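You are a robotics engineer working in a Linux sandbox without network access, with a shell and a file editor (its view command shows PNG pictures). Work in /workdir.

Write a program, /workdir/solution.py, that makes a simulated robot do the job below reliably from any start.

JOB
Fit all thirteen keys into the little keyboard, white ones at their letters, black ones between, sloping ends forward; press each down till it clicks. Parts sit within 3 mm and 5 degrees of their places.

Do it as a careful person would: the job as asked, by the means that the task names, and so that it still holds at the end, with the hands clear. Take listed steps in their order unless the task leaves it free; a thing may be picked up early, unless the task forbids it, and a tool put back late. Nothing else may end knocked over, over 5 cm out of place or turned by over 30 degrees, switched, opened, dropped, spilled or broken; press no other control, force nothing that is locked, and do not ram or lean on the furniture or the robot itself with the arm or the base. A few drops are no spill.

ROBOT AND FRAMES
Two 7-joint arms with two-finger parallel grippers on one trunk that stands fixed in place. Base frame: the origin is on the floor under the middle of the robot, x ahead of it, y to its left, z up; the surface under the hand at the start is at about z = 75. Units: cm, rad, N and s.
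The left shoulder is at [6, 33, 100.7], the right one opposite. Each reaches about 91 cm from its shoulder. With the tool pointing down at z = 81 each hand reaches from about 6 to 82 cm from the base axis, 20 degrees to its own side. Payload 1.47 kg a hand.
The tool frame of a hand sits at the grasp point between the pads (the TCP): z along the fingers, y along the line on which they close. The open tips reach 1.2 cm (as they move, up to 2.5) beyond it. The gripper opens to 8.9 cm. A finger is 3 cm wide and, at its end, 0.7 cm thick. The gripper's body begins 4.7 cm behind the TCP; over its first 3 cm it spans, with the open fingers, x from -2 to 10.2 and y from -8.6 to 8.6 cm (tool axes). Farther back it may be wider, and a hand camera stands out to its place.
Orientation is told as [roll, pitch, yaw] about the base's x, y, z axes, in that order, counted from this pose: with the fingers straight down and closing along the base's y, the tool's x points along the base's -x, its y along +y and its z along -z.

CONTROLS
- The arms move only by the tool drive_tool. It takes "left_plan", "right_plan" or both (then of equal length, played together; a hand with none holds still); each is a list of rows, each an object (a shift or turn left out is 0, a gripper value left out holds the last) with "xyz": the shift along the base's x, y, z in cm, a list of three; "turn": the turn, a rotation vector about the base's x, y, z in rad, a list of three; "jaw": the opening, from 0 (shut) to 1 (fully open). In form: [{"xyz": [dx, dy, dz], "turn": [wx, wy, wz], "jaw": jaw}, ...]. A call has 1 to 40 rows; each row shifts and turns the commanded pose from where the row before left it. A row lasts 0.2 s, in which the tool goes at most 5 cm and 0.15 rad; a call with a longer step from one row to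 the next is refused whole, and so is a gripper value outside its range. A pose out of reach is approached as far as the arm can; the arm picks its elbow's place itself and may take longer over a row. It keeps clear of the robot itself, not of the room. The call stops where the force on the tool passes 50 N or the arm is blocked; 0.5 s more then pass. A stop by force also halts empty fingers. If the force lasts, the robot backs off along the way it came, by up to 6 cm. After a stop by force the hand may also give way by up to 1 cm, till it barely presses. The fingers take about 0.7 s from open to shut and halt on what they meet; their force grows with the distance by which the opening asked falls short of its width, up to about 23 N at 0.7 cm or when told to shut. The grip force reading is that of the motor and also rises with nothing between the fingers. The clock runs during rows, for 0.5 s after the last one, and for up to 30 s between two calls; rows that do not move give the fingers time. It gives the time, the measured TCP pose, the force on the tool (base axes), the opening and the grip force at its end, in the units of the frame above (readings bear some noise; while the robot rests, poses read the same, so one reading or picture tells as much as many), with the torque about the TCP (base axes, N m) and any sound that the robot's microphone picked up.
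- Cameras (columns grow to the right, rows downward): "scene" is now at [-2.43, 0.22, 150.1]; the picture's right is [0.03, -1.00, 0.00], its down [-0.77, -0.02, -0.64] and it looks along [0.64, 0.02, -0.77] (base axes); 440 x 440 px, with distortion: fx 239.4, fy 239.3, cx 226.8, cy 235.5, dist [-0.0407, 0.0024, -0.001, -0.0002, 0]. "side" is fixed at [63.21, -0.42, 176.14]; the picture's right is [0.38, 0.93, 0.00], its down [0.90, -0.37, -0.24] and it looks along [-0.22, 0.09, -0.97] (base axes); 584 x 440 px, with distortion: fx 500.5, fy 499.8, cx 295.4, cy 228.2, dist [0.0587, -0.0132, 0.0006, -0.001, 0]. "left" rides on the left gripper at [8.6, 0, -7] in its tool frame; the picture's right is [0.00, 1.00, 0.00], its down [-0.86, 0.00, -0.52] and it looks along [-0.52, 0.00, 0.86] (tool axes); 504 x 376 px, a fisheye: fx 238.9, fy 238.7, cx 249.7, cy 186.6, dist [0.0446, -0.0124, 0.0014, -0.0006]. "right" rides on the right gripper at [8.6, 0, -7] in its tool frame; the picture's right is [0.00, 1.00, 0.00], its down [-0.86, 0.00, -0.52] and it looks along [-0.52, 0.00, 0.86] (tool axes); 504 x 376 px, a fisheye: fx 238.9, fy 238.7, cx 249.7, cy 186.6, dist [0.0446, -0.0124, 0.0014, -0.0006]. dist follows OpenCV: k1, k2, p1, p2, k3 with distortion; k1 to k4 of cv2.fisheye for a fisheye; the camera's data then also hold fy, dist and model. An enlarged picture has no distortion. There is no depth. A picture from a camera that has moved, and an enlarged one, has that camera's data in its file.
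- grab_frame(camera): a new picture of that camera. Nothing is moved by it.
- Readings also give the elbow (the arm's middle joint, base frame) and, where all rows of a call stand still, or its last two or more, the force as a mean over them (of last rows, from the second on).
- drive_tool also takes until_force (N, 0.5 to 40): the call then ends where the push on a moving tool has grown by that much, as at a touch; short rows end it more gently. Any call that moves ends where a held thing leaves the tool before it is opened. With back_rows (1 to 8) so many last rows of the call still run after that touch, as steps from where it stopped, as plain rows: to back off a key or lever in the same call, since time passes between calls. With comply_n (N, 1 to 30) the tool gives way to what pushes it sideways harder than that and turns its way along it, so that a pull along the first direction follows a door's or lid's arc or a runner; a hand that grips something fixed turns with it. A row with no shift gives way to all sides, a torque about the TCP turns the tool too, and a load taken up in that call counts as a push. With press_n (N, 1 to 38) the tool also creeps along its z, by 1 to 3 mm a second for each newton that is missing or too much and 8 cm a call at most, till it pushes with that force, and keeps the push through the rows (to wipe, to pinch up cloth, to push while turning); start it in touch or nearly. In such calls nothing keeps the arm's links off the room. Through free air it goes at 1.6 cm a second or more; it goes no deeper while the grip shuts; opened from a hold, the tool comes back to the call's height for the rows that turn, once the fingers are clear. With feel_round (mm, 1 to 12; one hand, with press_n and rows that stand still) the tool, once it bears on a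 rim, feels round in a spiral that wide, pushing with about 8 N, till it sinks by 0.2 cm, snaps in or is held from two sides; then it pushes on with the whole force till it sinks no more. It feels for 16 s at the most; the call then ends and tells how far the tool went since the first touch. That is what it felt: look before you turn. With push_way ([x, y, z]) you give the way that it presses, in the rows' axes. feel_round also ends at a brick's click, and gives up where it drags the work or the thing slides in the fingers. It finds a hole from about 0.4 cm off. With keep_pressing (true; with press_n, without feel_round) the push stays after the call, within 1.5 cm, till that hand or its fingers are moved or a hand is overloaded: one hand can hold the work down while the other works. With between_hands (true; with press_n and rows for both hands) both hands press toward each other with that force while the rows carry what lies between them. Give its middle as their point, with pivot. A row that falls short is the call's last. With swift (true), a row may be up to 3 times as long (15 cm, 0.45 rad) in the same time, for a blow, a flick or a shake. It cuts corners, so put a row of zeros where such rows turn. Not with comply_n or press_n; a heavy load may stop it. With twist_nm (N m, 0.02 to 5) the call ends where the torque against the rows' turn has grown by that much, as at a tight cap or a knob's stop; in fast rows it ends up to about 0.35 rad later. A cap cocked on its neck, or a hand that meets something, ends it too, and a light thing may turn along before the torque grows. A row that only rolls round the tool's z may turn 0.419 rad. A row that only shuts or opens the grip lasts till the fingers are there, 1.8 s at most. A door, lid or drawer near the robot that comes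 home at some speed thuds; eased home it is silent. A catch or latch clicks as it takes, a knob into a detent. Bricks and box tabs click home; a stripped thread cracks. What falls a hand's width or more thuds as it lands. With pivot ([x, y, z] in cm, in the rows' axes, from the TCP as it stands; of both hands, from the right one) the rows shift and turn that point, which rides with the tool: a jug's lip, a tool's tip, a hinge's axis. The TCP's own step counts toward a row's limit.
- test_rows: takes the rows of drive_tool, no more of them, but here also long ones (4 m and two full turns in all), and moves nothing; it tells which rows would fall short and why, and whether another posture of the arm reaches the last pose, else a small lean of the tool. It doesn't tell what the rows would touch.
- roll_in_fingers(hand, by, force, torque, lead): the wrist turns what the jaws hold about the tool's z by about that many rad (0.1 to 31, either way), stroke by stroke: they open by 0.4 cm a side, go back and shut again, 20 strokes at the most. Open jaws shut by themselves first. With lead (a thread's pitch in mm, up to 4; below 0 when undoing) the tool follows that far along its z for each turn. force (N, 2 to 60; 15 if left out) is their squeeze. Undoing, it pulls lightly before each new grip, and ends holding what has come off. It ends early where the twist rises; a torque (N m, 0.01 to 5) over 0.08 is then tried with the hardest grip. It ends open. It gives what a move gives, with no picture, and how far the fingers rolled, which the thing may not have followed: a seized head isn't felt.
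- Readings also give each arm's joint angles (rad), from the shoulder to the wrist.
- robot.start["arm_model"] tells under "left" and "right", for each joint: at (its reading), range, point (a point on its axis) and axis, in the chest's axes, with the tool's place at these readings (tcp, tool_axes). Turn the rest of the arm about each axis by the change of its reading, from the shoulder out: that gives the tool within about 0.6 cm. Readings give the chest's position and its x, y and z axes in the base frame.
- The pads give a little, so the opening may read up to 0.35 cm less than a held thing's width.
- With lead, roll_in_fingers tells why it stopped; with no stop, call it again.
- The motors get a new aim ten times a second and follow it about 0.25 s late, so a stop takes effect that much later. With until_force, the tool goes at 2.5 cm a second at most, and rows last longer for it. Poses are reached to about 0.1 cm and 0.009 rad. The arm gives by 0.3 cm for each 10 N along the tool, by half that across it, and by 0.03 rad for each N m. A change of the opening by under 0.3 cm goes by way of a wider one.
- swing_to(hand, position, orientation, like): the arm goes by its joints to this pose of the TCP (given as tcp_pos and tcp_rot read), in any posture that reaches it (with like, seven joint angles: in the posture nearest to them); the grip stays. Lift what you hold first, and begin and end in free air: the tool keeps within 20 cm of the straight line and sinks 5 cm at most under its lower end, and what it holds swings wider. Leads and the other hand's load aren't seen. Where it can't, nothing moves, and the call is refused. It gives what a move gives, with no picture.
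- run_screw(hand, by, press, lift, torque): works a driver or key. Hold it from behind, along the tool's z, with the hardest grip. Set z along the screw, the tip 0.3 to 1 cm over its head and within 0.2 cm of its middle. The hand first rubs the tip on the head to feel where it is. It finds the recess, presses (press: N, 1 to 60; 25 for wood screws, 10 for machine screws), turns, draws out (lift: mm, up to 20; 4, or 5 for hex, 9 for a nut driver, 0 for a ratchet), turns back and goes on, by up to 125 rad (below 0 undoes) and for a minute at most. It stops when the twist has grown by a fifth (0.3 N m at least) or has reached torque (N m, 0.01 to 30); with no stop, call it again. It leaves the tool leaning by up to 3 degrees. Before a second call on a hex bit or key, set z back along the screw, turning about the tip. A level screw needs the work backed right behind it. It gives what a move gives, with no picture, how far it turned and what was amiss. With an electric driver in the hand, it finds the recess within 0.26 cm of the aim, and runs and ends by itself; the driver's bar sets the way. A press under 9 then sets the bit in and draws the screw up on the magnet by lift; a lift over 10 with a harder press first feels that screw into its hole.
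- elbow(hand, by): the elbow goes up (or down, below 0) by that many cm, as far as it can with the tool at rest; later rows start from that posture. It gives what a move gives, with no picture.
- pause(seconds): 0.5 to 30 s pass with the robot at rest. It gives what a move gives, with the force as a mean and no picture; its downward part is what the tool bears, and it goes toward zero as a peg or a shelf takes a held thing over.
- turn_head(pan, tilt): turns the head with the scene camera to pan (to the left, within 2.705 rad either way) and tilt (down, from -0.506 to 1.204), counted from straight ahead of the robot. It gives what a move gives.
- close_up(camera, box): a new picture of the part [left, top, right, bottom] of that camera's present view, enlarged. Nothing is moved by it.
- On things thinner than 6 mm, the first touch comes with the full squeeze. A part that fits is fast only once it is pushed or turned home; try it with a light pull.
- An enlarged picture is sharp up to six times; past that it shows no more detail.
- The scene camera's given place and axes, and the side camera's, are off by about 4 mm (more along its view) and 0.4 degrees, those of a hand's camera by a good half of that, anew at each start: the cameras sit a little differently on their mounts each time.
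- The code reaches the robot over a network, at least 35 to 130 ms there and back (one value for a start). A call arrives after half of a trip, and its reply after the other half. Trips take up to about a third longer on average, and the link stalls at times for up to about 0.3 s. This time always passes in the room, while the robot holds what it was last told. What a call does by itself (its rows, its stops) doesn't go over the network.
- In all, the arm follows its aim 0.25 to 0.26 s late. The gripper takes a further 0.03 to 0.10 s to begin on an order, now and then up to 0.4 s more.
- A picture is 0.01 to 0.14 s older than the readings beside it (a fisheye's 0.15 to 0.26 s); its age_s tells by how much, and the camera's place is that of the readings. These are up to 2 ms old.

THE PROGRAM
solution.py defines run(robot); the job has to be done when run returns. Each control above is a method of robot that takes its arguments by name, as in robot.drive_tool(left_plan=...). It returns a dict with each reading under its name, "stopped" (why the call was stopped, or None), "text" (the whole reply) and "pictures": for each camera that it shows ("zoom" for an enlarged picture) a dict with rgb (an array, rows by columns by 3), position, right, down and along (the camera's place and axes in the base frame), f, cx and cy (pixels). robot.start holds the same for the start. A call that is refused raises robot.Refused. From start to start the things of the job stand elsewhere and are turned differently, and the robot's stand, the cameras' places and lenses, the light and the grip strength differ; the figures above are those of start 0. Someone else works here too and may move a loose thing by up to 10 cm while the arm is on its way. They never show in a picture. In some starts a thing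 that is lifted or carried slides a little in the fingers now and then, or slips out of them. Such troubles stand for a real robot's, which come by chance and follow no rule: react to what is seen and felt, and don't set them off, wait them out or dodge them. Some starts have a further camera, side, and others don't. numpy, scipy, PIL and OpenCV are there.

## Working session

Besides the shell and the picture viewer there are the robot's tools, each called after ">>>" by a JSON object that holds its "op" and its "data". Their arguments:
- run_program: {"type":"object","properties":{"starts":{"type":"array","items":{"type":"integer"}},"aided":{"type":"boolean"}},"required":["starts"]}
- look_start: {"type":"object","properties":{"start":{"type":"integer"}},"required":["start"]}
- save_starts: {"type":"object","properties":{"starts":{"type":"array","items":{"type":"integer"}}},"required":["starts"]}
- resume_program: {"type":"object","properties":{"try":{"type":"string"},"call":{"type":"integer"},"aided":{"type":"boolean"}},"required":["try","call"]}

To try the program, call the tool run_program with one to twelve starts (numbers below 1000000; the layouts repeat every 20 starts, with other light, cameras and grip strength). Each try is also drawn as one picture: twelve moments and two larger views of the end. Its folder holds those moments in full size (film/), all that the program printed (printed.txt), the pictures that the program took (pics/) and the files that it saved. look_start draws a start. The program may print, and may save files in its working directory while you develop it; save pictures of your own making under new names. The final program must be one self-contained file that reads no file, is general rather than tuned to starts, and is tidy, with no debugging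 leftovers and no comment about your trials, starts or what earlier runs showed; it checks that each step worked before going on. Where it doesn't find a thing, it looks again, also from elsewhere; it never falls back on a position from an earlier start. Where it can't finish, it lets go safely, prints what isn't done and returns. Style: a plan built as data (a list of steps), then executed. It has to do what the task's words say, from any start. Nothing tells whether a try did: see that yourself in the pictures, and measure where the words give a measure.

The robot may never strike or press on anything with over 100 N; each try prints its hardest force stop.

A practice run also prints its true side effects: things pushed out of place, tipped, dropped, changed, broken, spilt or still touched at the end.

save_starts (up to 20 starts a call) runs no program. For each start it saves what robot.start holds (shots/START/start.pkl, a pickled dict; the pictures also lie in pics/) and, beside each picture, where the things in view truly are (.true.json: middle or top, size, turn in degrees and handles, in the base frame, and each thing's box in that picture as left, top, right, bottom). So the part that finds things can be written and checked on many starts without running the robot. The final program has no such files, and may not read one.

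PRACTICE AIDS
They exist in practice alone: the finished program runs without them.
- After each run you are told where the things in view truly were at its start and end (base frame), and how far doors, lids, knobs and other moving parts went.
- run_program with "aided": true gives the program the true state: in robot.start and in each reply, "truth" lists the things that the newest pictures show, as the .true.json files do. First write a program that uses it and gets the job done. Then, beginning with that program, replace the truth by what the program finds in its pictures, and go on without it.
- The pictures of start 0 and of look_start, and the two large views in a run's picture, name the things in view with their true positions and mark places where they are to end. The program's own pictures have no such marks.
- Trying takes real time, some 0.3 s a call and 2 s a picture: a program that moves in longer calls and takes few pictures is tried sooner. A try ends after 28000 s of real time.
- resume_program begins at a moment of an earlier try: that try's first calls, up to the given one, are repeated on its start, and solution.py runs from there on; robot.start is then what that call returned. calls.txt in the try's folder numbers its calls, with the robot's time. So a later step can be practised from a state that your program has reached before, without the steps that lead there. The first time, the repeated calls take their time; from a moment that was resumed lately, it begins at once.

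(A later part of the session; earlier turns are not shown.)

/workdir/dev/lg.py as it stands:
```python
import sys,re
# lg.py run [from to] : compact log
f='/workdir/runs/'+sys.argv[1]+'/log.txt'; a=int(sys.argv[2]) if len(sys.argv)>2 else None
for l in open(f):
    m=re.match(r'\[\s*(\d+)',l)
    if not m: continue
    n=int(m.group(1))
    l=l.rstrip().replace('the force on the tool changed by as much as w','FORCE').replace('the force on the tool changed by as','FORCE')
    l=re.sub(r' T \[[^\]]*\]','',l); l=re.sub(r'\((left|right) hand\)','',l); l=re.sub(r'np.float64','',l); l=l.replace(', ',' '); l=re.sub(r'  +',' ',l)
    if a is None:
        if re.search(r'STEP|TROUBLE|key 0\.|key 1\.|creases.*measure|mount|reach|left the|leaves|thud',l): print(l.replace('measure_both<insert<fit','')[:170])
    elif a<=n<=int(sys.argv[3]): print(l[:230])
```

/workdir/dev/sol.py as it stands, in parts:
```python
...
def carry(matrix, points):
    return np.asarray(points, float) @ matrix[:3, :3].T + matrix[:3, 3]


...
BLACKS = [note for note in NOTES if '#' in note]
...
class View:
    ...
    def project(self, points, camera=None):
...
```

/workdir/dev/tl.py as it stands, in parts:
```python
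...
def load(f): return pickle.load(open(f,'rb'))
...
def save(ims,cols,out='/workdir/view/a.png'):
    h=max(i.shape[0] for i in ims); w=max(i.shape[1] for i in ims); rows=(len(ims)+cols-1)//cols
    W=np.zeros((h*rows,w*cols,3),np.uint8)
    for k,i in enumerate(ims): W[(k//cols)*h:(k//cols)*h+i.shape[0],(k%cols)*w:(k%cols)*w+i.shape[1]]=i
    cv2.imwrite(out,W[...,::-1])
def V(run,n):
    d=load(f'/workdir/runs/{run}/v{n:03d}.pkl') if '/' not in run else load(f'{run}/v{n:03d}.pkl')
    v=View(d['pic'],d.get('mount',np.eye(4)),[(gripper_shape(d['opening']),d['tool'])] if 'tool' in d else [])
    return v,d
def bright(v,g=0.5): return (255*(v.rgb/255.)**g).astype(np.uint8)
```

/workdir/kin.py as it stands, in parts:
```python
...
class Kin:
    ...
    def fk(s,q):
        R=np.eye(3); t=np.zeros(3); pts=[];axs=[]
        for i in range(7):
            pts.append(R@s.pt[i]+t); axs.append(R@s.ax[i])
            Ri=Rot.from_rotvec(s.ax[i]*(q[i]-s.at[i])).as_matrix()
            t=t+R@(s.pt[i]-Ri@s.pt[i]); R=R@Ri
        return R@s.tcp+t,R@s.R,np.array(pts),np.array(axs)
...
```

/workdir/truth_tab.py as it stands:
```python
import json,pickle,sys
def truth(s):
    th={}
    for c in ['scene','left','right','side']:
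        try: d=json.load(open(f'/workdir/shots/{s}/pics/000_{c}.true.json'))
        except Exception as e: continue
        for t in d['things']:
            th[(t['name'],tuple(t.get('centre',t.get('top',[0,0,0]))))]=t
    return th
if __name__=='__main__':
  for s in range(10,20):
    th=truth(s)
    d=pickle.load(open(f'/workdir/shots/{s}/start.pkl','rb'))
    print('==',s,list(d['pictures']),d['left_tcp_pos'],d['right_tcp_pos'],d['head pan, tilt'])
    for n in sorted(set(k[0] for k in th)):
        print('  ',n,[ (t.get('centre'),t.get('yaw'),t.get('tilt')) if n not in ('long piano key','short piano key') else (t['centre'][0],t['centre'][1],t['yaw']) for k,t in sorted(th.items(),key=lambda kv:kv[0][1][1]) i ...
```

View /workdir/runs/007_start1/film.png

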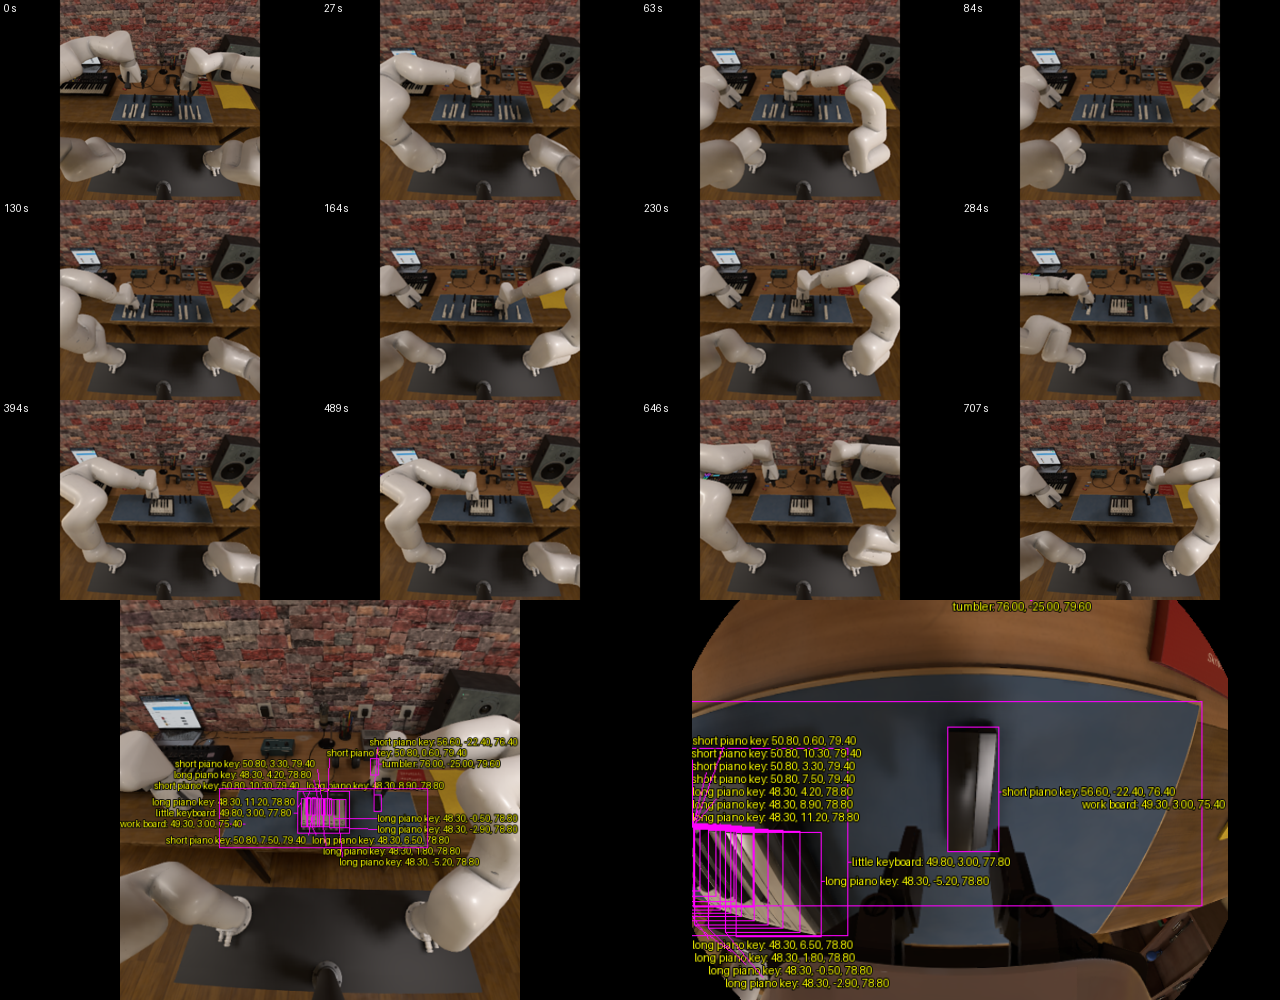

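```bash
cd /workdir && python3 dev/lg.py 007_start1 394 404; echo; python3 dev/lg.py 007_start2 | tail -32; n=$(grep "slipped" runs/007_start2/log.txt | sed 's/\[ *\([0-9]*\).*/\1/'); python3 dev/lg.py 007_start2 $((n-9)) $n; cat runs/007_start1/calls.txt | sed -n 400,406p | cut -c1-400
```

```text
[394 605.5] r move<press<fit 16 [50.65 0.81 83.26] [0.0 0.003 -0.002] F [-0.7 -0.3 0.2] w 0.0 q7 -2.215 el 123 heard: snap stopped in row 9 : FORCEas asked; the
[394 605.5] STEP fit A#
[395 606.7] r move<rise<travel 2 [50.66 0.71 84.62] [0.0 0.003 -0.002] F [0.5 0.3 -0.2] w 0.0 q7 -2.227 el 124
[396 612.6] r move<travel<inspect 26 [58.79 -24.56 84.15] [-0.003 -0.004 3.098] F [0.0 0.1 0.2] w 3.38 q7 0.222 el 126
[397 612.6] pic 86 [187 85 307 273] look<inspect<fit
[397 612.6] read A# [0.81 0.71] [ 54.1 -24.26 75.8 -160.77]
[397 612.6] creases inspect<fit<run -0.05 dy -0.06
[397 612.6] creases inspect<fit<run -0.31 dy -0.26
[398 618.6] r move<travel<inspect 26 [58.62 -24.55 84.12] [-0.002 -0.007 -0.033] F [-0.4 0.9 0.2] w 3.38 q7 -2.742 el 126
[399 618.6] pic 87 [189 82 311 271] look<inspect<fit
[399 618.6] read A# [0.87 0.78] [ 53.86 -24.24 75.78 -160.78]
[399 618.6] creases inspect<fit<run 0.36 dy -0.04
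[399 618.6] creases inspect<fit<run -0.45 dy 0.01
[400 620.2] r move<pick<fit 4 [58.33 -24.48 81.89] [-0.002 -0.007 -0.035] F [-0.4 0.9 -0.2] w 2.4 q7 -2.719 el 125
[401 622.3] r move<pick<fit 7 [58.36 -24.43 79.87] [-0.004 0.002 -0.035] F [-0.1 -0.7 -0.4] w 2.4 q7 -2.7 el 124
[402 623.5] r set_fingers<pick<fit 2 [58.37 -24.44 79.91] [0.005 0.002 -0.035] F [0.4 -0.1 0.6] w 1.25 q7 -2.709 el 124
[403 625.5] r move<rise<travel 7 [58.34 -24.39 85.44] [0.005 0.002 -0.035] F [0.0 -0.4 0.3] w 1.25 q7 -2.761 el 126
[404 627.8] r move<travel<insert 12 [52.37 -9.18 85.54] [0.007 0.002 -0.01] F [-1.6 1.0 1.0] w 0.03 q7 -2.456 el 126 stopped in row 8 : the held thing left the tool; the commanded pose is now the
[404 627.8] TROUBLE the key slipped out of the fingers

[126 212.0] fit  key 0.79 [-0.01 -0.05 -0.04 0.59 -0.01 0.39]
[135 225.0] STEP fit A
[146 246.4] fit  key 0.86 [ 0.11 0.07 -0.69 6.68 0.1 0.01]
[154 258.6] STEP fit B
[164 273.4] fit  key 0.73 [ 0.07 -0.03 -0.01 0.42 0.22 -0.25]
[175 291.4] STEP fit high C
[187 309.5] fit  key 0.93 [ 0.01 -0.02 -0.04 0.38 -0.07 0.26]
[196 322.6] STEP fit C#
[202 337.1] TROUBLE there is no room for the fingers beside the key
[207 345.4] STEP fit C#
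[230 383.1] fit  key 0.63 [ 0.02 0.05 0.01 -0.31 0.26 -1.73]
[230 383.1] creases  0.86 dy 0.09
[237 394.9] STEP fit D#
[250 419.6] fit  key 0.71 [ 0.08 0.06 0.03 -0.19 0.05 -0.68]
[250 419.6] creases  0.76 dy 0.11
[258 432.6] STEP fit F#
[269 449.3] fit  key 0.83 [-0.02 0.03 0.02 -0.16 -0.09 0.79]
[269 449.3] creases  0.68 dy 0.09
[276 460.9] STEP fit G#
[287 475.4] fit  key 0.85 [-0.03 0.01 -0.01 -0.23 0.07 -0.38]
[287 475.4] creases  0.91 dy 0.04
[296 485.5] fit  key 0.8 [-0.02 -0.39 -0.01 0.02 0.01 -0.24]
[296 485.5] creases  1.08 dy 0.01
[303 493.2] fit  key 0.69 [ 0.01 -0.45 -0. -0.06 -0.15 0.26]
[303 493.2] creases  1.19 dy -0.06
[311 505.9] STEP fit A#
[319 522.7] r move<travel<insert 27 [50.47 -25.24 85.43] [-0.002 0.002 -1.937] F [-1.5 0.4 -0.1] w 0.0 q7 -0.48 el 124 stopped in row 12 : the held thing left the tool; t
[319 522.7] TROUBLE the key slipped out of the fingers
[323 529.3] STEP fit A#
[329 540.3] TROUBLE the key is not where it was
[334 550.6] STEP fit A#
[340 561.7] TROUBLE the key is not where it was
[310 503.4] r move<press<fit 2 [45.72 -9.34 84.71] [-0.004 0.0 0.002] F [0.4 0.0 0.1] w 0.01 q7 -1.888 el 118
[311 505.9] r move<press<fit 16 [45.75 -9.22 83.24] [0.005 0.0 0.0] F [-0.6 -0.5 1.5] w 0.01 q7 -1.874 el 117 heard: snap stopped in row 10 : FORCEas asked; the
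[311 505.9] STEP fit A#
[312 506.9] r move<rise<travel 2 [45.66 -9.27 84.82] [0.005 -0.002 0.0] F [-0.4 0.1 0.1] w 0.01 q7 -1.885 el 118
[313 513.0] r move<travel<inspect 27 [54.6 -34.26 84.09] [-0.002 -0.002 2.998] F [-0.1 0.5 -0.4] w 3.39 q7 0.522 el 126
[314 513.0] pic 67 [184 77 306 269] look<inspect<fit
[314 513.0] read A# [0.61 0.59] [ 50.49 -33.41 75.72 -170.15]
[314 513.0] creases inspect<fit<run -0.08 dy -0.76
[314 513.0] creases inspect<fit<run 0.64 dy 0.01
[315 514.5] r move<pick<fit 4 [54.7 -33.95 81.72] [-0.002 -0.002 3.016] F [0.1 0.2 -0.1] w 2.38 q7 0.546 el 124
[316 516.6] r move<pick<fit 7 [54.69 -33.97 79.75] [-0.002 -0.004 3.016] F [0.8 -0.3 -0.5] w 2.38 q7 0.572 el 124
[317 517.8] r set_fingers<pick<fit 2 [54.69 -33.97 79.76] [-0.002 -0.004 3.016] F [-0.5 0.3 -0.4] w 1.25 q7 0.572 el 124
[318 519.8] r move<rise<travel 7 [54.79 -33.95 85.5] [-0.002 -0.002 3.016] F [-0.3 -0.6 -0.4] w 1.25 q7 0.494 el 126
[319 522.7] r move<travel<insert 27 [50.47 -25.24 85.43] [-0.002 0.002 -1.937] F [-1.5 0.4 -0.1] w 0.0 q7 -0.48 el 124 stopped in row 12 : the held thing left the tool; the commanded pose is now th
[319 522.7] TROUBLE the key slipped out of the fingers
400 620.2 s drive_tool
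401 622.3 s drive_tool
402 623.5 s drive_tool
403 625.5 s drive_tool
404 627.8 s drive_tool
405 630.8 s drive_tool
406 634.0 s drive_tool
```

```bash
cd /workdir && python3 dev/lg.py 007_start1 44 49 | grep -v read; echo; python3 dev/lg.py 007_start1 181 223 | grep -v -E "pic|fit " | cut -c1-150 | sed 's/<insert<fit//;s/<settle<insert/ settle/;s/stopped in//'; echo;  python3 dev/lg.py 007_start2 196 202 | cut -c1-200; grep "{" runs/007_start2/log.txt | cut -c1-500
```

```text
[ 44 80.5] r move<rise<park 3 [48.58 11.69 84.64] [0.002 -0.002 -0.003] F [0.6 0.3 -0.3] w 0.01 q7 -2.107 el 120
[ 45 84.4] r move<park<travel 16 [33.03 -45.17 97.73] [-0.002 0.0 -1.025] F [-0.2 -0.4 -0.5] w 0.01 q7 -2.508 el 128
[ 46 88.8] l move<travel<inspect 19 [43.07 26.18 84.13] [-0.002 -0.004 -3.131] F [-0.4 0.1 -0.3] w 3.48 q7 -0.449 el 124
[ 47 88.8] pic 13 [187 14 318 281] look<inspect<fit
[ 48 90.6] l move<pick<fit 4 [43.07 26.2 81.68] [-0.002 0.002 -3.131] F [-0.7 -0.6 0.2] w 2.48 q7 -0.469 el 124
[ 49 92.9] l move<pick<fit 9 [43.1 26.26 79.32] [-0.004 0.002 -3.131] F [0.2 0.7 0.7] w 2.48 q7 -0.504 el 123 stopped in row 8 : FORCEas asked; the c
[ 49 92.9] TROUBLE the fingers met something on the way down

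[181 317.0] r move<travel<insert 8 [49.61 -5.22 85.03] [-0.002 -0.002 0.002] F [0.4 0.8 0.4] w 2.24 q7 -2.56 el 127
[186 321.4] r move settle 2 [49.54 -5.23 82.64] [-0.002 0.007 -0.007] F [-0.9 0.4 -0.6] w 2.24 q7 -2.555 el 126
[194 330.7] r move settle 2 [49.52 -5.22 82.68] [0.0 0.005 -0.002] F [0.3 -1.0 -0.2] w 2.24 q7 -2.559 el 127
[202 339.6] r move settle 2 [49.49 -5.36 82.63] [0.0 0.007 -0.002] F [1.0 0.3 -0.2] w 2.24 q7 -2.559 el 127
[203 340.6] r move settle 2 [49.62 -5.28 82.64] [0.0 0.005 -0.002] F [-0.4 -0.3 -0.4] w 2.24 q7 -2.559 el 127
[211 349.8] r move settle 2 [49.55 -5.12 82.67] [0.0 0.007 -0.002] F [-0.6 -0.1 -0.3] w 2.24 q7 -2.552 el 126
[218 356.6] r move settle 2 [49.43 -5.21 82.68] [0.0 0.007 -0.002] F [0.1 0.0 -0.9] w 2.24 q7 -2.552 el 127

[196 322.6] r move<press<fit 16 [43.68 -15.11 82.14] [0.001 0.0 -0.002] F [0.0 -0.1 -0.8] w 0.02 q7 -1.852 el 112 heard: snap stopped in row 9 : FORCEas asked; the
[196 322.6] STEP fit C#
[197 323.8] r move<rise<park 3 [43.66 -15.24 84.67] [0.001 0.0 -0.002] F [-0.9 -0.4 -0.1] w 0.02 q7 -1.869 el 113
[198 326.6] r move<park<travel 11 [32.85 -44.89 97.54] [-0.004 -0.002 -1.014] F [0.6 0.1 0.9] w 0.02 q7 -1.611 el 110
[199 331.1] l move<travel<inspect 19 [53.61 19.86 84.1] [0.004 0.002 -3.056] F [0.0 0.2 0.4] w 3.42 q7 -0.009 el 126
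[200 331.1] pic 40 [186 82 305 269] look<inspect<fit
[200 331.1] read C# [0.76 0.62] [ 49.24 19.57 75.75 -148.83]
[200 331.1] creases inspect<fit<run 0.57 dy -0.19
[200 331.1] creases inspect<fit<run 0.07 dy -0.21
[201 337.1] l move<travel<inspect 26 [53.5 19.83 84.08] [0.002 -0.002 0.08] F [-0.3 -0.7 0.2] w 3.42 q7 -2.93 el 128
[202 337.1] pic 41 [189 85 308 270] look<inspect<fit
[202 337.1] read C# [0.98 0.97] [ 48.94 19.49 75.75 -147.98]
[202 337.1] creases inspect<fit<run 0.47 dy 0.06
[202 337.1] creases inspect<fit<run -0.4 dy -0.11
[202 337.1] TROUBLE there is no room for the fingers beside the key
[ 35  68.0] {'high C': [38.5, -28.5, -162.3], 'G': [38.5, -39.3, -160.6], 'E': [38.5, -23.4, -152.8], 'C': [38.4, -33.5, -150.3], 'B': [38.6, 19.5, -155.6], 'F': [38.6, 25.9, -151.9], 'D': [38.6, 14.4, -162.3], 'A': [37.5, 9.9, 149.4], 'C#': [53.7, 19.9, 166.5], 'F#': [53.7, 10.3, 146.0], 'G#': [53.4, -24.5, -165.4], 'D#': [53.3, 19.8, -148.8], 'A#': [53.4, -29.4, 162.5]}
```

```bash
cd /workdir && grep -E "^\[(18[4-8]|19[2-6]|20[0-5]|209|21[0-3]|21[6-9]) " runs/007_start1/log.txt | grep -E " r move" | sed -E 's/ T \[[^]]*\]//; s/q7.*el [0-9]*//; s/: the force.*//; s/<insert<fit|<fit//' | cut -c1-150; grep -E "^\[ 47 " runs/007_start1/log.txt | cut -c1-120;  python3 dev/lg.py 007_start1 62 66 | cut -c1-130; cat > dev/t8.py <<'EOF'
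from tl import *
ims=[]
for r,n in (('007_start1',13),('007_start1',18),('007_start1',42),('007_start1',47)):
    v,d=V(r,n); print(d['where'],d['note']); ims.append(bright(v,0.7))
save(ims,4)
EOF
grep -E "pic (1[3-9]|3[5-9]|4[0-9]|5[0-9]) " runs/007_start1/log.txt | cut -c1-70 | tr '\n' ' '
```

```text
[184 318.6]   r move 3 [49.37, -5.5, 83.85] [-0.003, 0.007, 0.002] F [0.2, -0.1, -1.2] w 2.24 
[185 320.4]   r move 6 [49.44, -5.52, 82.77] [-0.002, 0.007, -0.007] F [0.1, -0.1, -1.0] w 2.24 
[186 321.4]   r move<settle<insert 2 [49.54, -5.23, 82.64] [-0.002, 0.007, -0.007] F [-0.9, 0.4, -0.6] w 2.24 
[187 323.3]   r move 6 [49.51, -5.26, 82.24] [0.005, 0.009, -0.002] F [0.1, 0.6, 0.4] w 2.24  stopped in row 6 (right hand)
[188 324.8]   r move 3 [49.51, -5.27, 82.24] [0.0, 0.005, -0.002] F [-0.4, -0.6, 0.2] w 2.24  stopped in row 3 (right hand)
[192 327.8]   r move 2 [49.39, -5.44, 83.8] [0.0, 0.007, -0.002] F [-0.7, -0.8, -0.4] w 2.24 
[193 329.7]   r move 6 [49.42, -5.39, 82.73] [0.0, 0.007, -0.002] F [0.7, 0.3, 0.1] w 2.24 
[194 330.7]   r move<settle<insert 2 [49.52, -5.22, 82.68] [0.0, 0.005, -0.002] F [0.3, -1.0, -0.2] w 2.24 
[195 332.6]   r move 6 [49.52, -5.2, 82.26] [0.0, 0.005, -0.002] F [-0.4, 0.0, 0.9] w 2.24  stopped in row 6 (right hand)
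[196 333.9]   r move 3 [49.53, -5.19, 82.26] [0.0, 0.005, -0.002] F [-0.9, 0.1, 0.4] w 2.24  stopped in row 3 (right hand)
[200 336.9]   r move 2 [49.43, -5.54, 83.76] [0.0, 0.007, -0.002] F [-0.3, -0.4, 0.2] w 2.24 
[201 338.6]   r move 5 [49.52, -5.47, 82.75] [0.0, 0.005, -0.002] F [-0.9, -0.1, 0.0] w 2.24 
[202 339.6]   r move<settle<insert 2 [49.49, -5.36, 82.63] [0.0, 0.007, -0.002] F [1.0, 0.3, -0.2] w 2.24 
[203 340.6]   r move<settle<insert 2 [49.62, -5.28, 82.64] [0.0, 0.005, -0.002] F [-0.4, -0.3, -0.4] w 2.24 
[204 342.6]   r move 6 [49.57, -5.28, 82.22] [0.0, 0.005, -0.002] F [0.5, -0.7, 1.1] w 2.24  stopped in row 6 (right hand)
[205 343.9]   r move 3 [49.58, -5.28, 82.22] [0.0, 0.005, -0.002] F [0.4, 0.2, 0.8] w 2.24  stopped in row 3 (right hand)
[209 346.9]   r move 2 [49.52, -5.35, 83.79] [0.0, 0.005, -0.002] F [0.4, 0.3, -0.5] w 2.24 
[210 348.8]   r move 6 [49.54, -5.33, 82.77] [0.0, 0.007, -0.002] F [0.3, 1.1, -0.5] w 2.24 
[211 349.8]   r move<settle<insert 2 [49.55, -5.12, 82.67] [0.0, 0.007, -0.002] F [-0.6, -0.1, -0.3] w 2.24 
[212 351.1]   r move 6 [49.56, -5.13, 82.67] [0.0, 0.007, -0.002] F [0.1, -1.1, 0.6] w 2.24  stopped in row 3 (right hand)
[213 352.5]   r move 4 [49.62, -5.13, 84.04] [-0.009, 0.005, -0.002] F [0.3, 0.6, -0.5] w 2.24 
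[216 353.9]   r move 2 [49.39, -5.38, 83.75] [-0.009, 0.007, -0.002] F [-0.4, 0.3, -0.8] w 2.24 
[217 355.6]   r move 5 [49.31, -5.43, 82.77] [-0.009, 0.007, -0.002] F [-0.4, -0.8, 0.3] w 2.24 
[218 356.6]   r move<settle<insert 2 [49.43, -5.21, 82.68] [0.0, 0.007, -0.002] F [0.1, 0.0, -0.9] w 2.24 
[219 358.4]   r move 6 [49.46, -5.22, 82.23] [0.002, 0.001, -0.002] F [1.0, -1.1, 3.5] w 2.24 
[ 47  88.8]   pic 13 [187, 14, 318, 281] look<inspect<fit
[ 47  88.8]   read high C [0.66, 0.14] [ 51.34  26.33  75.68 158.81]
[ 47  88.8]   read G [0.69, 0.32] [ 51.34  26.11  75.68 156.15]
[ 47  88.8]   read D [0.89, 0.32] [ 51.35  26.31  75.71 158.02]
[ 62 123.0] l move<pick<fit 4 [43.04 26.16 81.81] [0.0 0.0 -3.137] F [-1.0 0.6 -1.2] w 2.49 q7 0.251 el 130
[ 63 125.5] l move<pick<fit 9 [42.99 26.13 78.79] [0.0 0.0 -3.137] F [-0.3 -0.6 -0.7] w 2.49 q7 0.093 el 130
[ 64 126.7] l set_fingers<pick<fit 2 [43.0 26.16 78.8] [0.0 0.002 -3.128] F [0.4 -0.4 0.3] w 1.39 q7 0.101 el 130
[ 65 129.7] r move<park<travel 12 [33.02 -45.09 97.58] [0.002 0.002 -1.023] F [-0.2 -0.6 0.7] w 0.01 q7 -2.501 el 128
[ 66 131.7] l move<rise<travel 7 [43.14 26.19 84.54] [0.0 0.0 -3.128] F [-1.1 0.3 -0.1] w 1.31 q7 0.342 el 130
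[ 47  88.8]   pic 13 [187, 14, 318, 281] look<inspect<fit [ 52 101.0]   pic 14  look<overview<locate_keyboard [ 54 103.3]   pic 15 [107, 0, 379, 216] look<keyboard_view<confirm_key [ 57 110.1]   pic 16  look<overview<survey [ 59 114.3]   pic 17  look<overview<survey [ 61 121.3]   pic 18 [187, 13, 316, 280] look<inspect<fit [ 68 137.6]   pic 19  look<measure_both<insert [164 287.3]   pic 35 [171, 2, 374, 350] look<measure_both<insert [176 307.6]   pic 36 [182, 21, 309, 280] look<inspect<fit [182 317.0]   pic 37  look<measure_both<insert [183 317.0]   pic 38 [151, 21, 337, 341] look<measure_both<insert [190 326.4]   pic 39  look<measure_both<insert [191 326.4]   pic 40 [155, 20, 338, 341] look<measure_both<insert [198 335.5]   pic 41  look<measure_both<insert [199 335.5]   pic 42 [154, 20, 338, 341] look<measure_both<insert [207 345.6]   pic 43  look<measure_both<insert [208 345.6]   pic 44 [155, 21, 339, 341] look<measure_both<insert [214 352.5]   pic 45  look<measure_both<insert [215 352.5]   pic 46 [155, 20, 338, 341] look<measure_both<insert [227 373.6]   pic 47 [189, 78, 313, 271] look<inspect<fit [229 379.6]   pic 48 [191, 79, 315, 272] look<inspect<fit [235 389.3]   pic 49  look<measure_both<insert [236 389.3]   pic 50 [183, 95, 326, 346] look<measure_both<insert [243 396.2]   pic 51  look<measure_both<insert [244 396.2]   pic 52 [183, 92, 327, 345] look<measure_both<insert [251 402.9]   pic 53  look<measure_both<insert [252 402.9]   pic 54 [183, 92, 327, 345] look<measure_both<insert [259 409.6]   pic 55  look<measure_both<insert [260 409.6]   pic 56 [183, 92, 327, 345] look<measure_both<insert [267 416.5]   pic 57  look<measure_both<insert [268 416.5]   pic 58 [183, 92, 327, 345] look<measure_both<insert [275 423.1]   pic 59  look<measure_both<insert 
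```

```bash
cd /workdir && grep -h "mount" runs/007*/log.txt | cut -c1-100; for r in 007_start1 007_start2 007_start3; do echo $r; grep -E "snap" runs/$r/log.txt | sed -E 's/^.*\] +([lr]) .*fit 1[0-9] \[[^,]*, [^,]*, ([0-9.]*)\].*/\1\2/' | tr '\n' ' '; echo; done; python3 dev/lg.py 007_start3 | grep -v STEP; grep -E "pic.*measure_both" runs/007_start1/log.txt | grep "\[1.., " | awk '{printf "%s ", $4}'; echo;  grep -E "pic.*measure_both" runs/007_start2/log.txt | grep "\[1.., " | awk '{printf "%s ", $4}'
```

```text
[ 10  19.8] mount [ 0.13 -0.09 -0.18  0.04 -0.67 -0.04] kb [49.71  3.09 75.67]
[ 17  33.2] mount [-0.11 -0.04  0.33  0.29 -0.31  0.07] kb [49.84  2.95 75.71]
[  9  18.5] mount [0.02 0.23 0.06 0.28 0.36 0.1 ] kb [44.71 -6.97 75.71]
[ 16  32.2] mount [ 0.16 -0.11 -0.54 -0.02  0.29  0.37] kb [44.81 -7.08 75.74]
[  9  16.0] mount [-0.07  0.2   0.3   0.08 -0.5   0.54] kb [54.75 -2.14 75.65]
[ 16  29.3] mount [-0.08  0.17  0.25  0.4  -0.27  0.62] kb [54.82 -1.92 75.72]
[ 10  19.4] mount [ 0.23  0.16 -0.26  0.41 -0.04 -0.66] kb [60.98  3.36 76.07]
[ 17  32.4] mount [ 0.01 -0.2  -0.04  0.15 -0.54  1.09] kb [60.97  3.54 75.63]
007_start1
r82.15 l82.17 r82.18 l82.16 r82.22 l82.15 l82.14 r82.15 l83.26 l83.26 r83.24 r83.26 
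007_start2
r82.15 l82.16 r82.15 l82.15 r82.15 l82.15 l82.18 r82.14 l83.24 l83.25 r83.25 r83.24 
007_start3
r82.14 l82.16 r82.15 l82.16 r82.2 l82.2 l82.17 r82.23 l83.27 l83.23 r83.26 r83.25 r83.3 
[ 9 16.0] mount [-0.07 0.2 0.3 0.08 -0.5 0.54] kb [54.75 -2.14 75.65]
[ 16 29.3] mount [-0.08 0.17 0.25 0.4 -0.27 0.62] kb [54.82 -1.92 75.72]
[ 31 56.9] fit  key 0.9 [ 0.04 -0.01 -0.05 0.18 0.12 -0.69]
[ 50 85.9] fit  key 0.86 [-0.17 0.02 -0.03 -0.19 -0.01 -1.03]
[ 69 115.0] fit  key 0.92 [ 0.08 -0.05 -0.03 0.29 0.04 -0.52]
[ 88 144.1] fit  key 0.94 [-0.1 -0.06 -0.05 0.12 -0.04 -0.48]
[107 173.9] fit  key 0.79 [ 0.08 -0.06 -0.03 0.37 0.09 -0.65]
[126 202.8] fit  key 0.9 [-0.15 -0.04 -0. 0.1 -0.04 -1.06]
[144 228.9] fit  key 0.89 [-0.14 -0.01 0.03 -0.11 -0.09 -0.97]
[163 257.3] fit  key 0.88 [ 0.01 -0.04 -0.01 -0.19 0.03 -0.93]
[185 293.6] fit  key 0.93 [-0.1 -0.02 -0.02 -0.3 -0.09 -0.73]
[185 293.6] creases  0.61 dy -0.01
[192 299.9] fit  key 0.69 [-0.03 -0.42 0.02 0.5 -0.15 0.03]
[192 299.9] creases  1.05 dy -0.04
[212 334.1] fit  key 0.95 [-0.1 0.03 -0.02 -0.12 -0.14 -0.47]
[212 334.1] creases  0.96 dy 0.04
[230 362.1] fit  key 0.9 [ 0.06 -0.02 -0.02 -0.25 -0.07 -0.9 ]
[230 362.1] creases  0.72 dy -0.01
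[237 368.4] fit  key 0.79 [ 0.04 -0.38 -0.01 0.08 0.2 -1.2 ]
[237 368.4] creases  1.07 dy 0.01
[256 401.6] fit  key 0.9 [ 0.08 0.03 -0.02 -0.25 0. -0.93]
[256 401.6] creases  0.66 dy 0.04
[263 408.3] fit  key 0.76 [ 0.04 -0.35 -0. 0.74 0.48 -1.06]
[263 408.3] creases  1.01 dy -0.01
[280 432.5] fit  key 0.85 [ 0.06 0.03 -0.03 -0.53 0.02 -0.95]
[280 432.5] creases  0.44 dy 0.01
pic pic pic 26 29 32 35 38 40 42 44 46 50 52 54 56 58 60 62 64 71 75 79 83 85 
pic pic pic 27 30 33 36 39 52 56 59 62 64 66 
```

```bash
cd /workdir && cat > dev/t8.py <<'EOF'
from tl import *
ims=[]
for r,n in (('007_start1',50),('007_start1',64),('007_start1',71),('007_start1',83),('007_start2',52),('007_start2',64),('007_start2',66),('007_start2',30)):
    v,d=V(r,n); print(d['where'],d['note'],d['opening']); im=bright(v,0.6)
    K=d['tool']@d['hold']
    if d['note'] in BLACKS:
        for y,z,w in [(0,0,.62),(0.03,1.72,.62),(0.5,2.9,.515),(9.02,2.9,.515)]:
            for p in v.project(carry(K,[(-w,y,z),(w,y,z)])): cv2.circle(im,tuple(np.round(p*8).astype(int)),12,(0,255,0),-1,cv2.LINE_AA,3)
    ims.append(im[:,90:-90])
save(ims,4)
EOF
cd dev; python3 t8.py
```

```text
look<measure_both<insert C# 1.24
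look<measure_both<insert C# 1.24
look<measure_both<insert C# 1.24
look<measure_both<insert G# 1.2
look<measure_both<insert C# 1.27
look<measure_both<insert G# 1.23
look<measure_both<insert G# 1.23
look<measure_both<insert G 1.24
```

View /workdir/view/a.png

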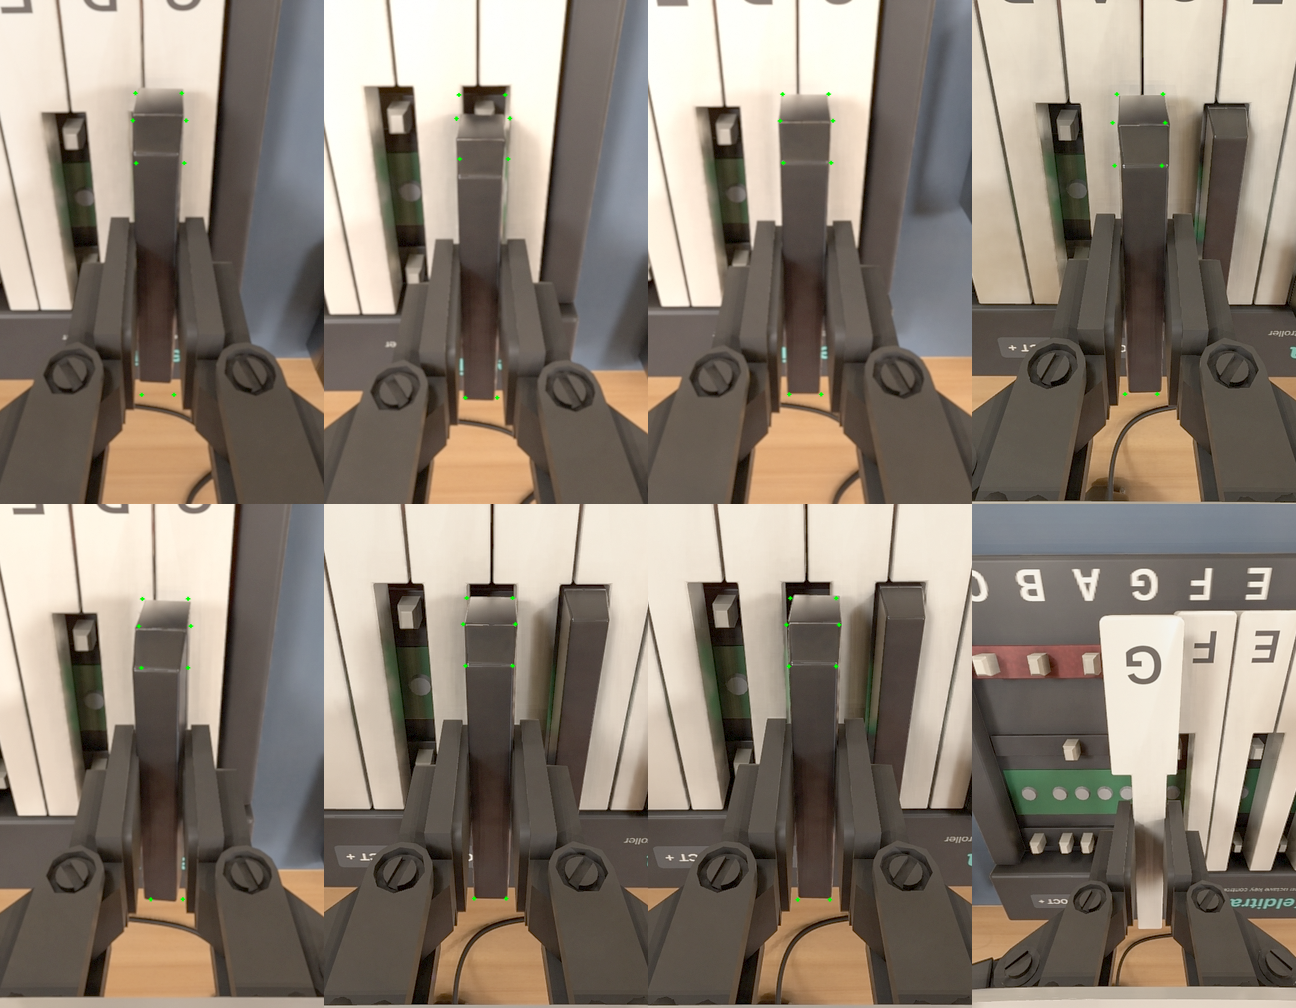

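```bash
cd /workdir && python3 dev/lg.py 007_start5 0 52 | grep -v -E "read|pic" | sed -E 's/F \[[^]]*\]//; s/approached as far as the arm can//' | cut -c1-170 | head -44
```

```text
[ 0 0.0] STEP locate_keyboard
[ 1 3.8] r move<park<travel 11 [33.17 -44.93 97.38] [0.0 0.0 -1.019]  w 8.88 q7 -1.901 el 120
[ 2 6.6] l move<travel<keyboard_view 11 [64.93 5.79 90.14] [0.0 0.0 0.038]  w 0.03 q7 -2.751 el 120
[ 3 6.6] fit confirm_keyboard<locate_keyboard<run body 1.0 [-0.09 -0.08 0.18 0. 0. -2.56]
[ 3 6.6] STEP calibrate right
[ 4 10.4] l move<park<travel 14 [33.02 44.87 97.59] [0.005 0.0 1.021]  w 0.03 q7 -2.189 el 126
[ 5 14.0] r move<travel<keyboard_view 15 [62.93 1.94 90.31] [-0.002 0.0 -1.283]  w 0.01 q7 -1.548 el 116
[ 7 15.7] r move<travel<keyboard_view 16 [63.23 4.21 90.02] [-0.101 -0.004 -0.928]  w 0.01 q7 -1.726 el 107 right hand out of reach : row 5 (row 5: the arm is stretc
[ 9 19.4] r move<travel<keyboard_view 15 [66.19 1.95 89.46] [0.401 0.005 0.112]  w 0.01 q7 -3.058 el 118
[ 10 19.4] mount [ 0.23 0.16 -0.26 0.41 -0.04 -0.66] kb [60.98 3.36 76.07]
[ 10 19.4] STEP calibrate left
[ 11 23.4] r move<park<travel 16 [32.98 -44.83 98.1] [0.003 0.002 -1.017]  w 0.01 q7 -2.278 el 126
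[ 12 26.6] l move<travel<keyboard_view 13 [61.88 9.75 90.77] [-0.002 -0.002 1.44]  w 0.03 q7 -1.372 el 124
[ 14 29.5] l move<travel<keyboard_view 16 [63.98 3.65 89.93] [0.286 -0.002 0.433]  w 0.03 q7 -2.21 el 107 left hand out of reach : row 11 (row 11: the arm is stret
[ 16 32.4] l move<travel<keyboard_view 11 [65.08 10.8 89.58] [-0.396 0.0 0.042]  w 0.03 q7 -3.058 el 123
[ 17 32.4] mount [ 0.01 -0.2 -0.04 0.15 -0.54 1.09] kb [60.97 3.54 75.63]
[ 17 32.4] STEP survey
[ 18 35.9] l move<park<travel 13 [33.15 44.97 97.59] [-0.005 0.007 1.016]  w 0.03 q7 -2.475 el 128
[ 19 38.8] r move<travel<overview 12 [64.68 -18.94 99.59] [-0.003 0.143 0.0]  w 0.01 q7 -2.99 el 121
[ 21 43.0] l move<travel<overview 12 [64.35 24.59 99.38] [0.004 0.138 0.0]  w 0.03 q7 -2.985 el 123
[ 22 43.0] {'high C': [53.6 -18.5 -162.0] 'G': [53.7 -29.5 -160.3] 'C': [53.6 -23.6 -149.9] 'E': [53.6 -13.3 -153.3] 'A#': [68.8 -14.4 -162.9] 'F#': [68.8 -24.5 -160.6] '
[ 22 43.0] STEP fit C
[ 23 46.0] r move<travel<inspect 7 [54.8 -23.69 84.05] [0.004 0.004 0.075]  w 3.49 q7 -3.068 el 128
[ 28 53.7] r move<rise<travel 7 [55.0 -23.22 84.5] [-0.004 -0.002 0.075]  w 1.38 q7 -3.044 el 128
[ 29 54.7] r move<travel<set_down 2 [54.94 -24.04 84.46] [-0.001 -0.004 -0.004]  w 1.38 q7 -2.985 el 128
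[ 30 57.2] r move<set_down<fit 6 [54.89 -23.94 80.36] [-0.001 -0.002 -0.004]  w 1.31 q7 -2.991 el 127
[ 31 59.7] r move<set_down<fit 11 [54.88 -23.98 78.82] [-0.001 -0.002 -0.004]  w 1.31 q7 -2.995 el 126 stopped in row 9 : FORCEas asked; the
[ 32 60.9] r set_fingers<let_go<set_down 2 [54.88 -23.98 78.82] [-0.002 -0.002 0.005]  w 2.36 q7 -3.004 el 126
[ 33 62.9] r move<rise<travel 7 [54.99 -23.93 84.57] [-0.002 -0.002 0.005]  w 2.36 q7 -2.986 el 128
[ 34 63.9] r move<travel<inspect 2 [54.83 -23.91 84.11] [-0.002 -0.002 0.005]  w 3.44 q7 -2.986 el 128
[ 40 72.6] r move<rise<travel 7 [54.67 -23.88 84.61] [-0.002 0.005 0.005]  w 1.37 q7 -2.979 el 128
[ 41 73.6] r move<travel<set_down 2 [54.89 -23.91 84.57] [-0.002 -0.003 -0.003]  w 1.37 q7 -2.971 el 128
[ 42 76.1] r move<set_down<fit 6 [54.75 -24.05 80.27] [-0.002 -0.003 -0.003]  w 1.32 q7 -2.978 el 127
[ 43 78.7] r move<set_down<fit 11 [54.84 -24.05 78.87] [-0.002 0.002 -0.004]  w 1.32 q7 -2.998 el 126 stopped in row 10 : FORCEas asked; the
[ 44 79.9] r set_fingers<let_go<set_down 2 [54.84 -24.05 78.87] [-0.002 0.002 -0.004]  w 2.37 q7 -2.998 el 126
[ 45 81.9] r move<rise<travel 7 [54.84 -24.14 84.58] [-0.002 0.002 -0.004]  w 2.37 q7 -2.983 el 128
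[ 46 82.8] r move<travel<inspect 2 [54.86 -24.06 84.12] [0.007 0.001 0.005]  w 3.45 q7 -3.002 el 128
[ 51 90.5] r move<rise<travel 7 [54.87 -23.85 84.51] [-0.001 -0.005 -0.003]  w 1.36 q7 -2.971 el 128
[ 52 91.5] r move<travel<set_down 2 [54.78 -23.92 84.57] [0.004 0.001 0.004]  w 1.36 q7 -2.985 el 128
```

```bash
cd /workdir && cat kin.py | head -40; python3 - <<'EOF'
import pickle,numpy as np
np.set_printoptions(precision=2,suppress=True)
s=pickle.load(open('shots/0/start.pkl','rb'))
m=s['arm_model']['right']; print(m.keys() if isinstance(m,dict) else type(m))
print(m)
EOF
```

```text
import numpy as np, pickle
from scipy.spatial.transform import Rotation as Rot
R0=np.diag([-1.,1.,-1.])
def rpy(r,p,y): return Rot.from_euler('xyz',[r,p,y]).as_matrix()@R0
class Kin:
    def __init__(s,start,h):
        m=start['arm_model'][h]
        s.at=np.array(m['at']); s.rng=np.array(m['range']); s.pt=np.array(m['point'])+start['chest position']; s.ax=np.array(m['axis']); s.ax/=np.linalg.norm(s.ax,axis=1)[:,None]
        s.tcp=np.array(m['tcp'])+start['chest position']; s.R=np.array(m['tool_axes']).T
    def fk(s,q):
        R=np.eye(3); t=np.zeros(3); pts=[];axs=[]
        for i in range(7):
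            pts.append(R@s.pt[i]+t); axs.append(R@s.ax[i])
            Ri=Rot.from_rotvec(s.ax[i]*(q[i]-s.at[i])).as_matrix()
            t=t+R@(s.pt[i]-Ri@s.pt[i]); R=R@Ri
        return R@s.tcp+t,R@s.R,np.array(pts),np.array(axs)
if __name__=='__main__':
    st=pickle.load(open('shots/0/start.pkl','rb'))
    k=Kin(st,'right')
    np.set_printoptions(precision=3,suppress=True)
    for n in ['kb_top','kb_front','kb_side','bk_side','wk_top','bk_top']:
        pic,r=pickle.load(open(f'runs/003_start0/{n}.pkl','rb'))
        p,R,pts,axs=k.fk(r['right_joint angles'])
        Rt=rpy(*r['right_tcp_rot'])
        print(n,p-r['right_tcp_pos'],Rot.from_matrix(R@Rt.T).as_rotvec(),pts[3]-r['right_elbow'], Rt.T@(pic['position']-r['right_tcp_pos']), Rt.T@pic['along'],Rt.T@pic['right'])
    for h in ['left','right']:
        k=Kin(st,h)
        p,R,pts,axs=k.fk(np.zeros(7)); print(p,R,pts,axs,sep='\n')
    for s in range(6):
        st=pickle.load(open(f'shots/{s}/start.pkl','rb'))
        for h in ['left','right']:
            pic=st['pictures'][h]; Rt=rpy(*st[h+'_tcp_rot'])
            print(s,h,Rt.T@(pic['position']-st[h+'_tcp_pos']), Rt.T@pic['along'],Rt.T@pic['right'],pic['f'],pic['fy'],pic['cx'],pic['cy'],pic['dist'])
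dict_keys(['at', 'range', 'point', 'axis', 'slides', 'tcp', 'tool_axes'])
{'at': [1.45473, -0.2974, -0.88034, 2.04884, -0.23702, 1.29311, -2.47854], 'range': [[-3.05433, 3.05433], [-2.02458, 2.05949], [-3.05433, 3.05433], [-0.05236, 3.15905], [-3.05433, 3.05433], [-1.65806, 3.10669], [-3.05433, 3.05433]], 'point': [[6.0, -33.0, 0.0], [6.0, -33.0, 0.0], [5.01, -41.53, 28.01], [9.4, -38.82, 28.99], [38.11, -18.72, 26.85], [38.11, -18.72, 26.85], [44.1, -14.04, 17.15]], 'axis': [[0.0, 0.0, 1.0], [-0.9933, 0.1157, 0.0], [-0.0339, -0.291, 0.9561], [-0.5473, 0.8059, 0.2259], [0.7581, 0.5917, -0.2741], [-0.6153, 0.7883, 0.0001], [-0.0001, 0.0001, -1.0]], 'slides': [False, False, False, False, False, False, False], 'tcp': [44.1, -14.04, 2.17], 'tool_axes': [[-1.0, 0.0003, 0.0001], [0.0003, 1.0, 0.0001], [-0.0001, 0.0001, -1.0]]}
```

```bash
cd /workdir && python3 - <<'EOF'
import pickle,numpy as np
from kin import *
np.set_printoptions(precision=2,suppress=True)
st=pickle.load(open('shots/0/start.pkl','rb'))
for h in ('right','left'):
    k=Kin(st,h); p,R,pts,axs=k.fk(k.at)
    print(h,'wrist in tool',R.T@(pts[5]-p),'j7',R.T@(pts[6]-p))
    d=[np.linalg.norm(k.fk(np.r_[k.at[:3],q,k.at[4:]])[2][5]-pts[0]) for q in np.arange(-0.05,3.2,0.2)]
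    print(np.round(d,1))
    p,R,pts,axs=k.fk(np.zeros(7)); print(p,R,pts,axs,sep='\n')
EOF
```

```text
right wrist in tool [  5.99  -4.68 -24.68] j7 [  0.     0.   -14.98]
[63.3 64.4 64.9 64.7 63.9 62.5 60.4 57.7 54.5 50.8 46.5 41.8 36.7 31.2
 25.5 19.6 13.7]
[ -4.12 -32.98 188.94]
[[-1.  0.  0.]
 [-0. -1.  0.]
 [ 0.  0.  1.]]
[[  5.98 -32.99 100.72]
 [  5.98 -32.99 100.72]
 [  5.98 -32.99 130.02]
 [ 11.23 -32.99 130.02]
 [  3.48 -32.99 164.26]
 [  3.48 -32.99 164.26]
 [ -4.13 -32.99 173.96]]
[[ 0.  0.  1.]
 [-0.  1.  0.]
 [ 0.  0.  1.]
 [-0.  1.  0.]
 [-0.  0.  1.]
 [-0.  1. -0.]
 [ 0.  0.  1.]]
left wrist in tool [  6.59   3.78 -24.68] j7 [ -0.     0.   -14.98]
[63.3 64.4 64.9 64.7 63.9 62.5 60.4 57.8 54.5 50.8 46.5 41.8 36.7 31.2
 25.5 19.6 13.7]
[ -4.13  33.03 188.95]
[[-1. -0. -0.]
 [ 0. -1.  0.]
 [-0.  0.  1.]]
[[  5.98  33.01 100.72]
 [  5.98  33.01 100.72]
 [  5.98  33.01 130.02]
 [ 11.22  33.01 130.02]
 [  3.47  33.01 164.27]
 [  3.47  33.01 164.27]
 [ -4.13  33.02 173.97]]
[[ 0.  0. -1.]
 [-0.  1.  0.]
 [ 0. -0. -1.]
 [-0.  1. -0.]
 [ 0. -0. -1.]
 [-0.  1. -0.]
 [ 0. -0. -1.]]
```

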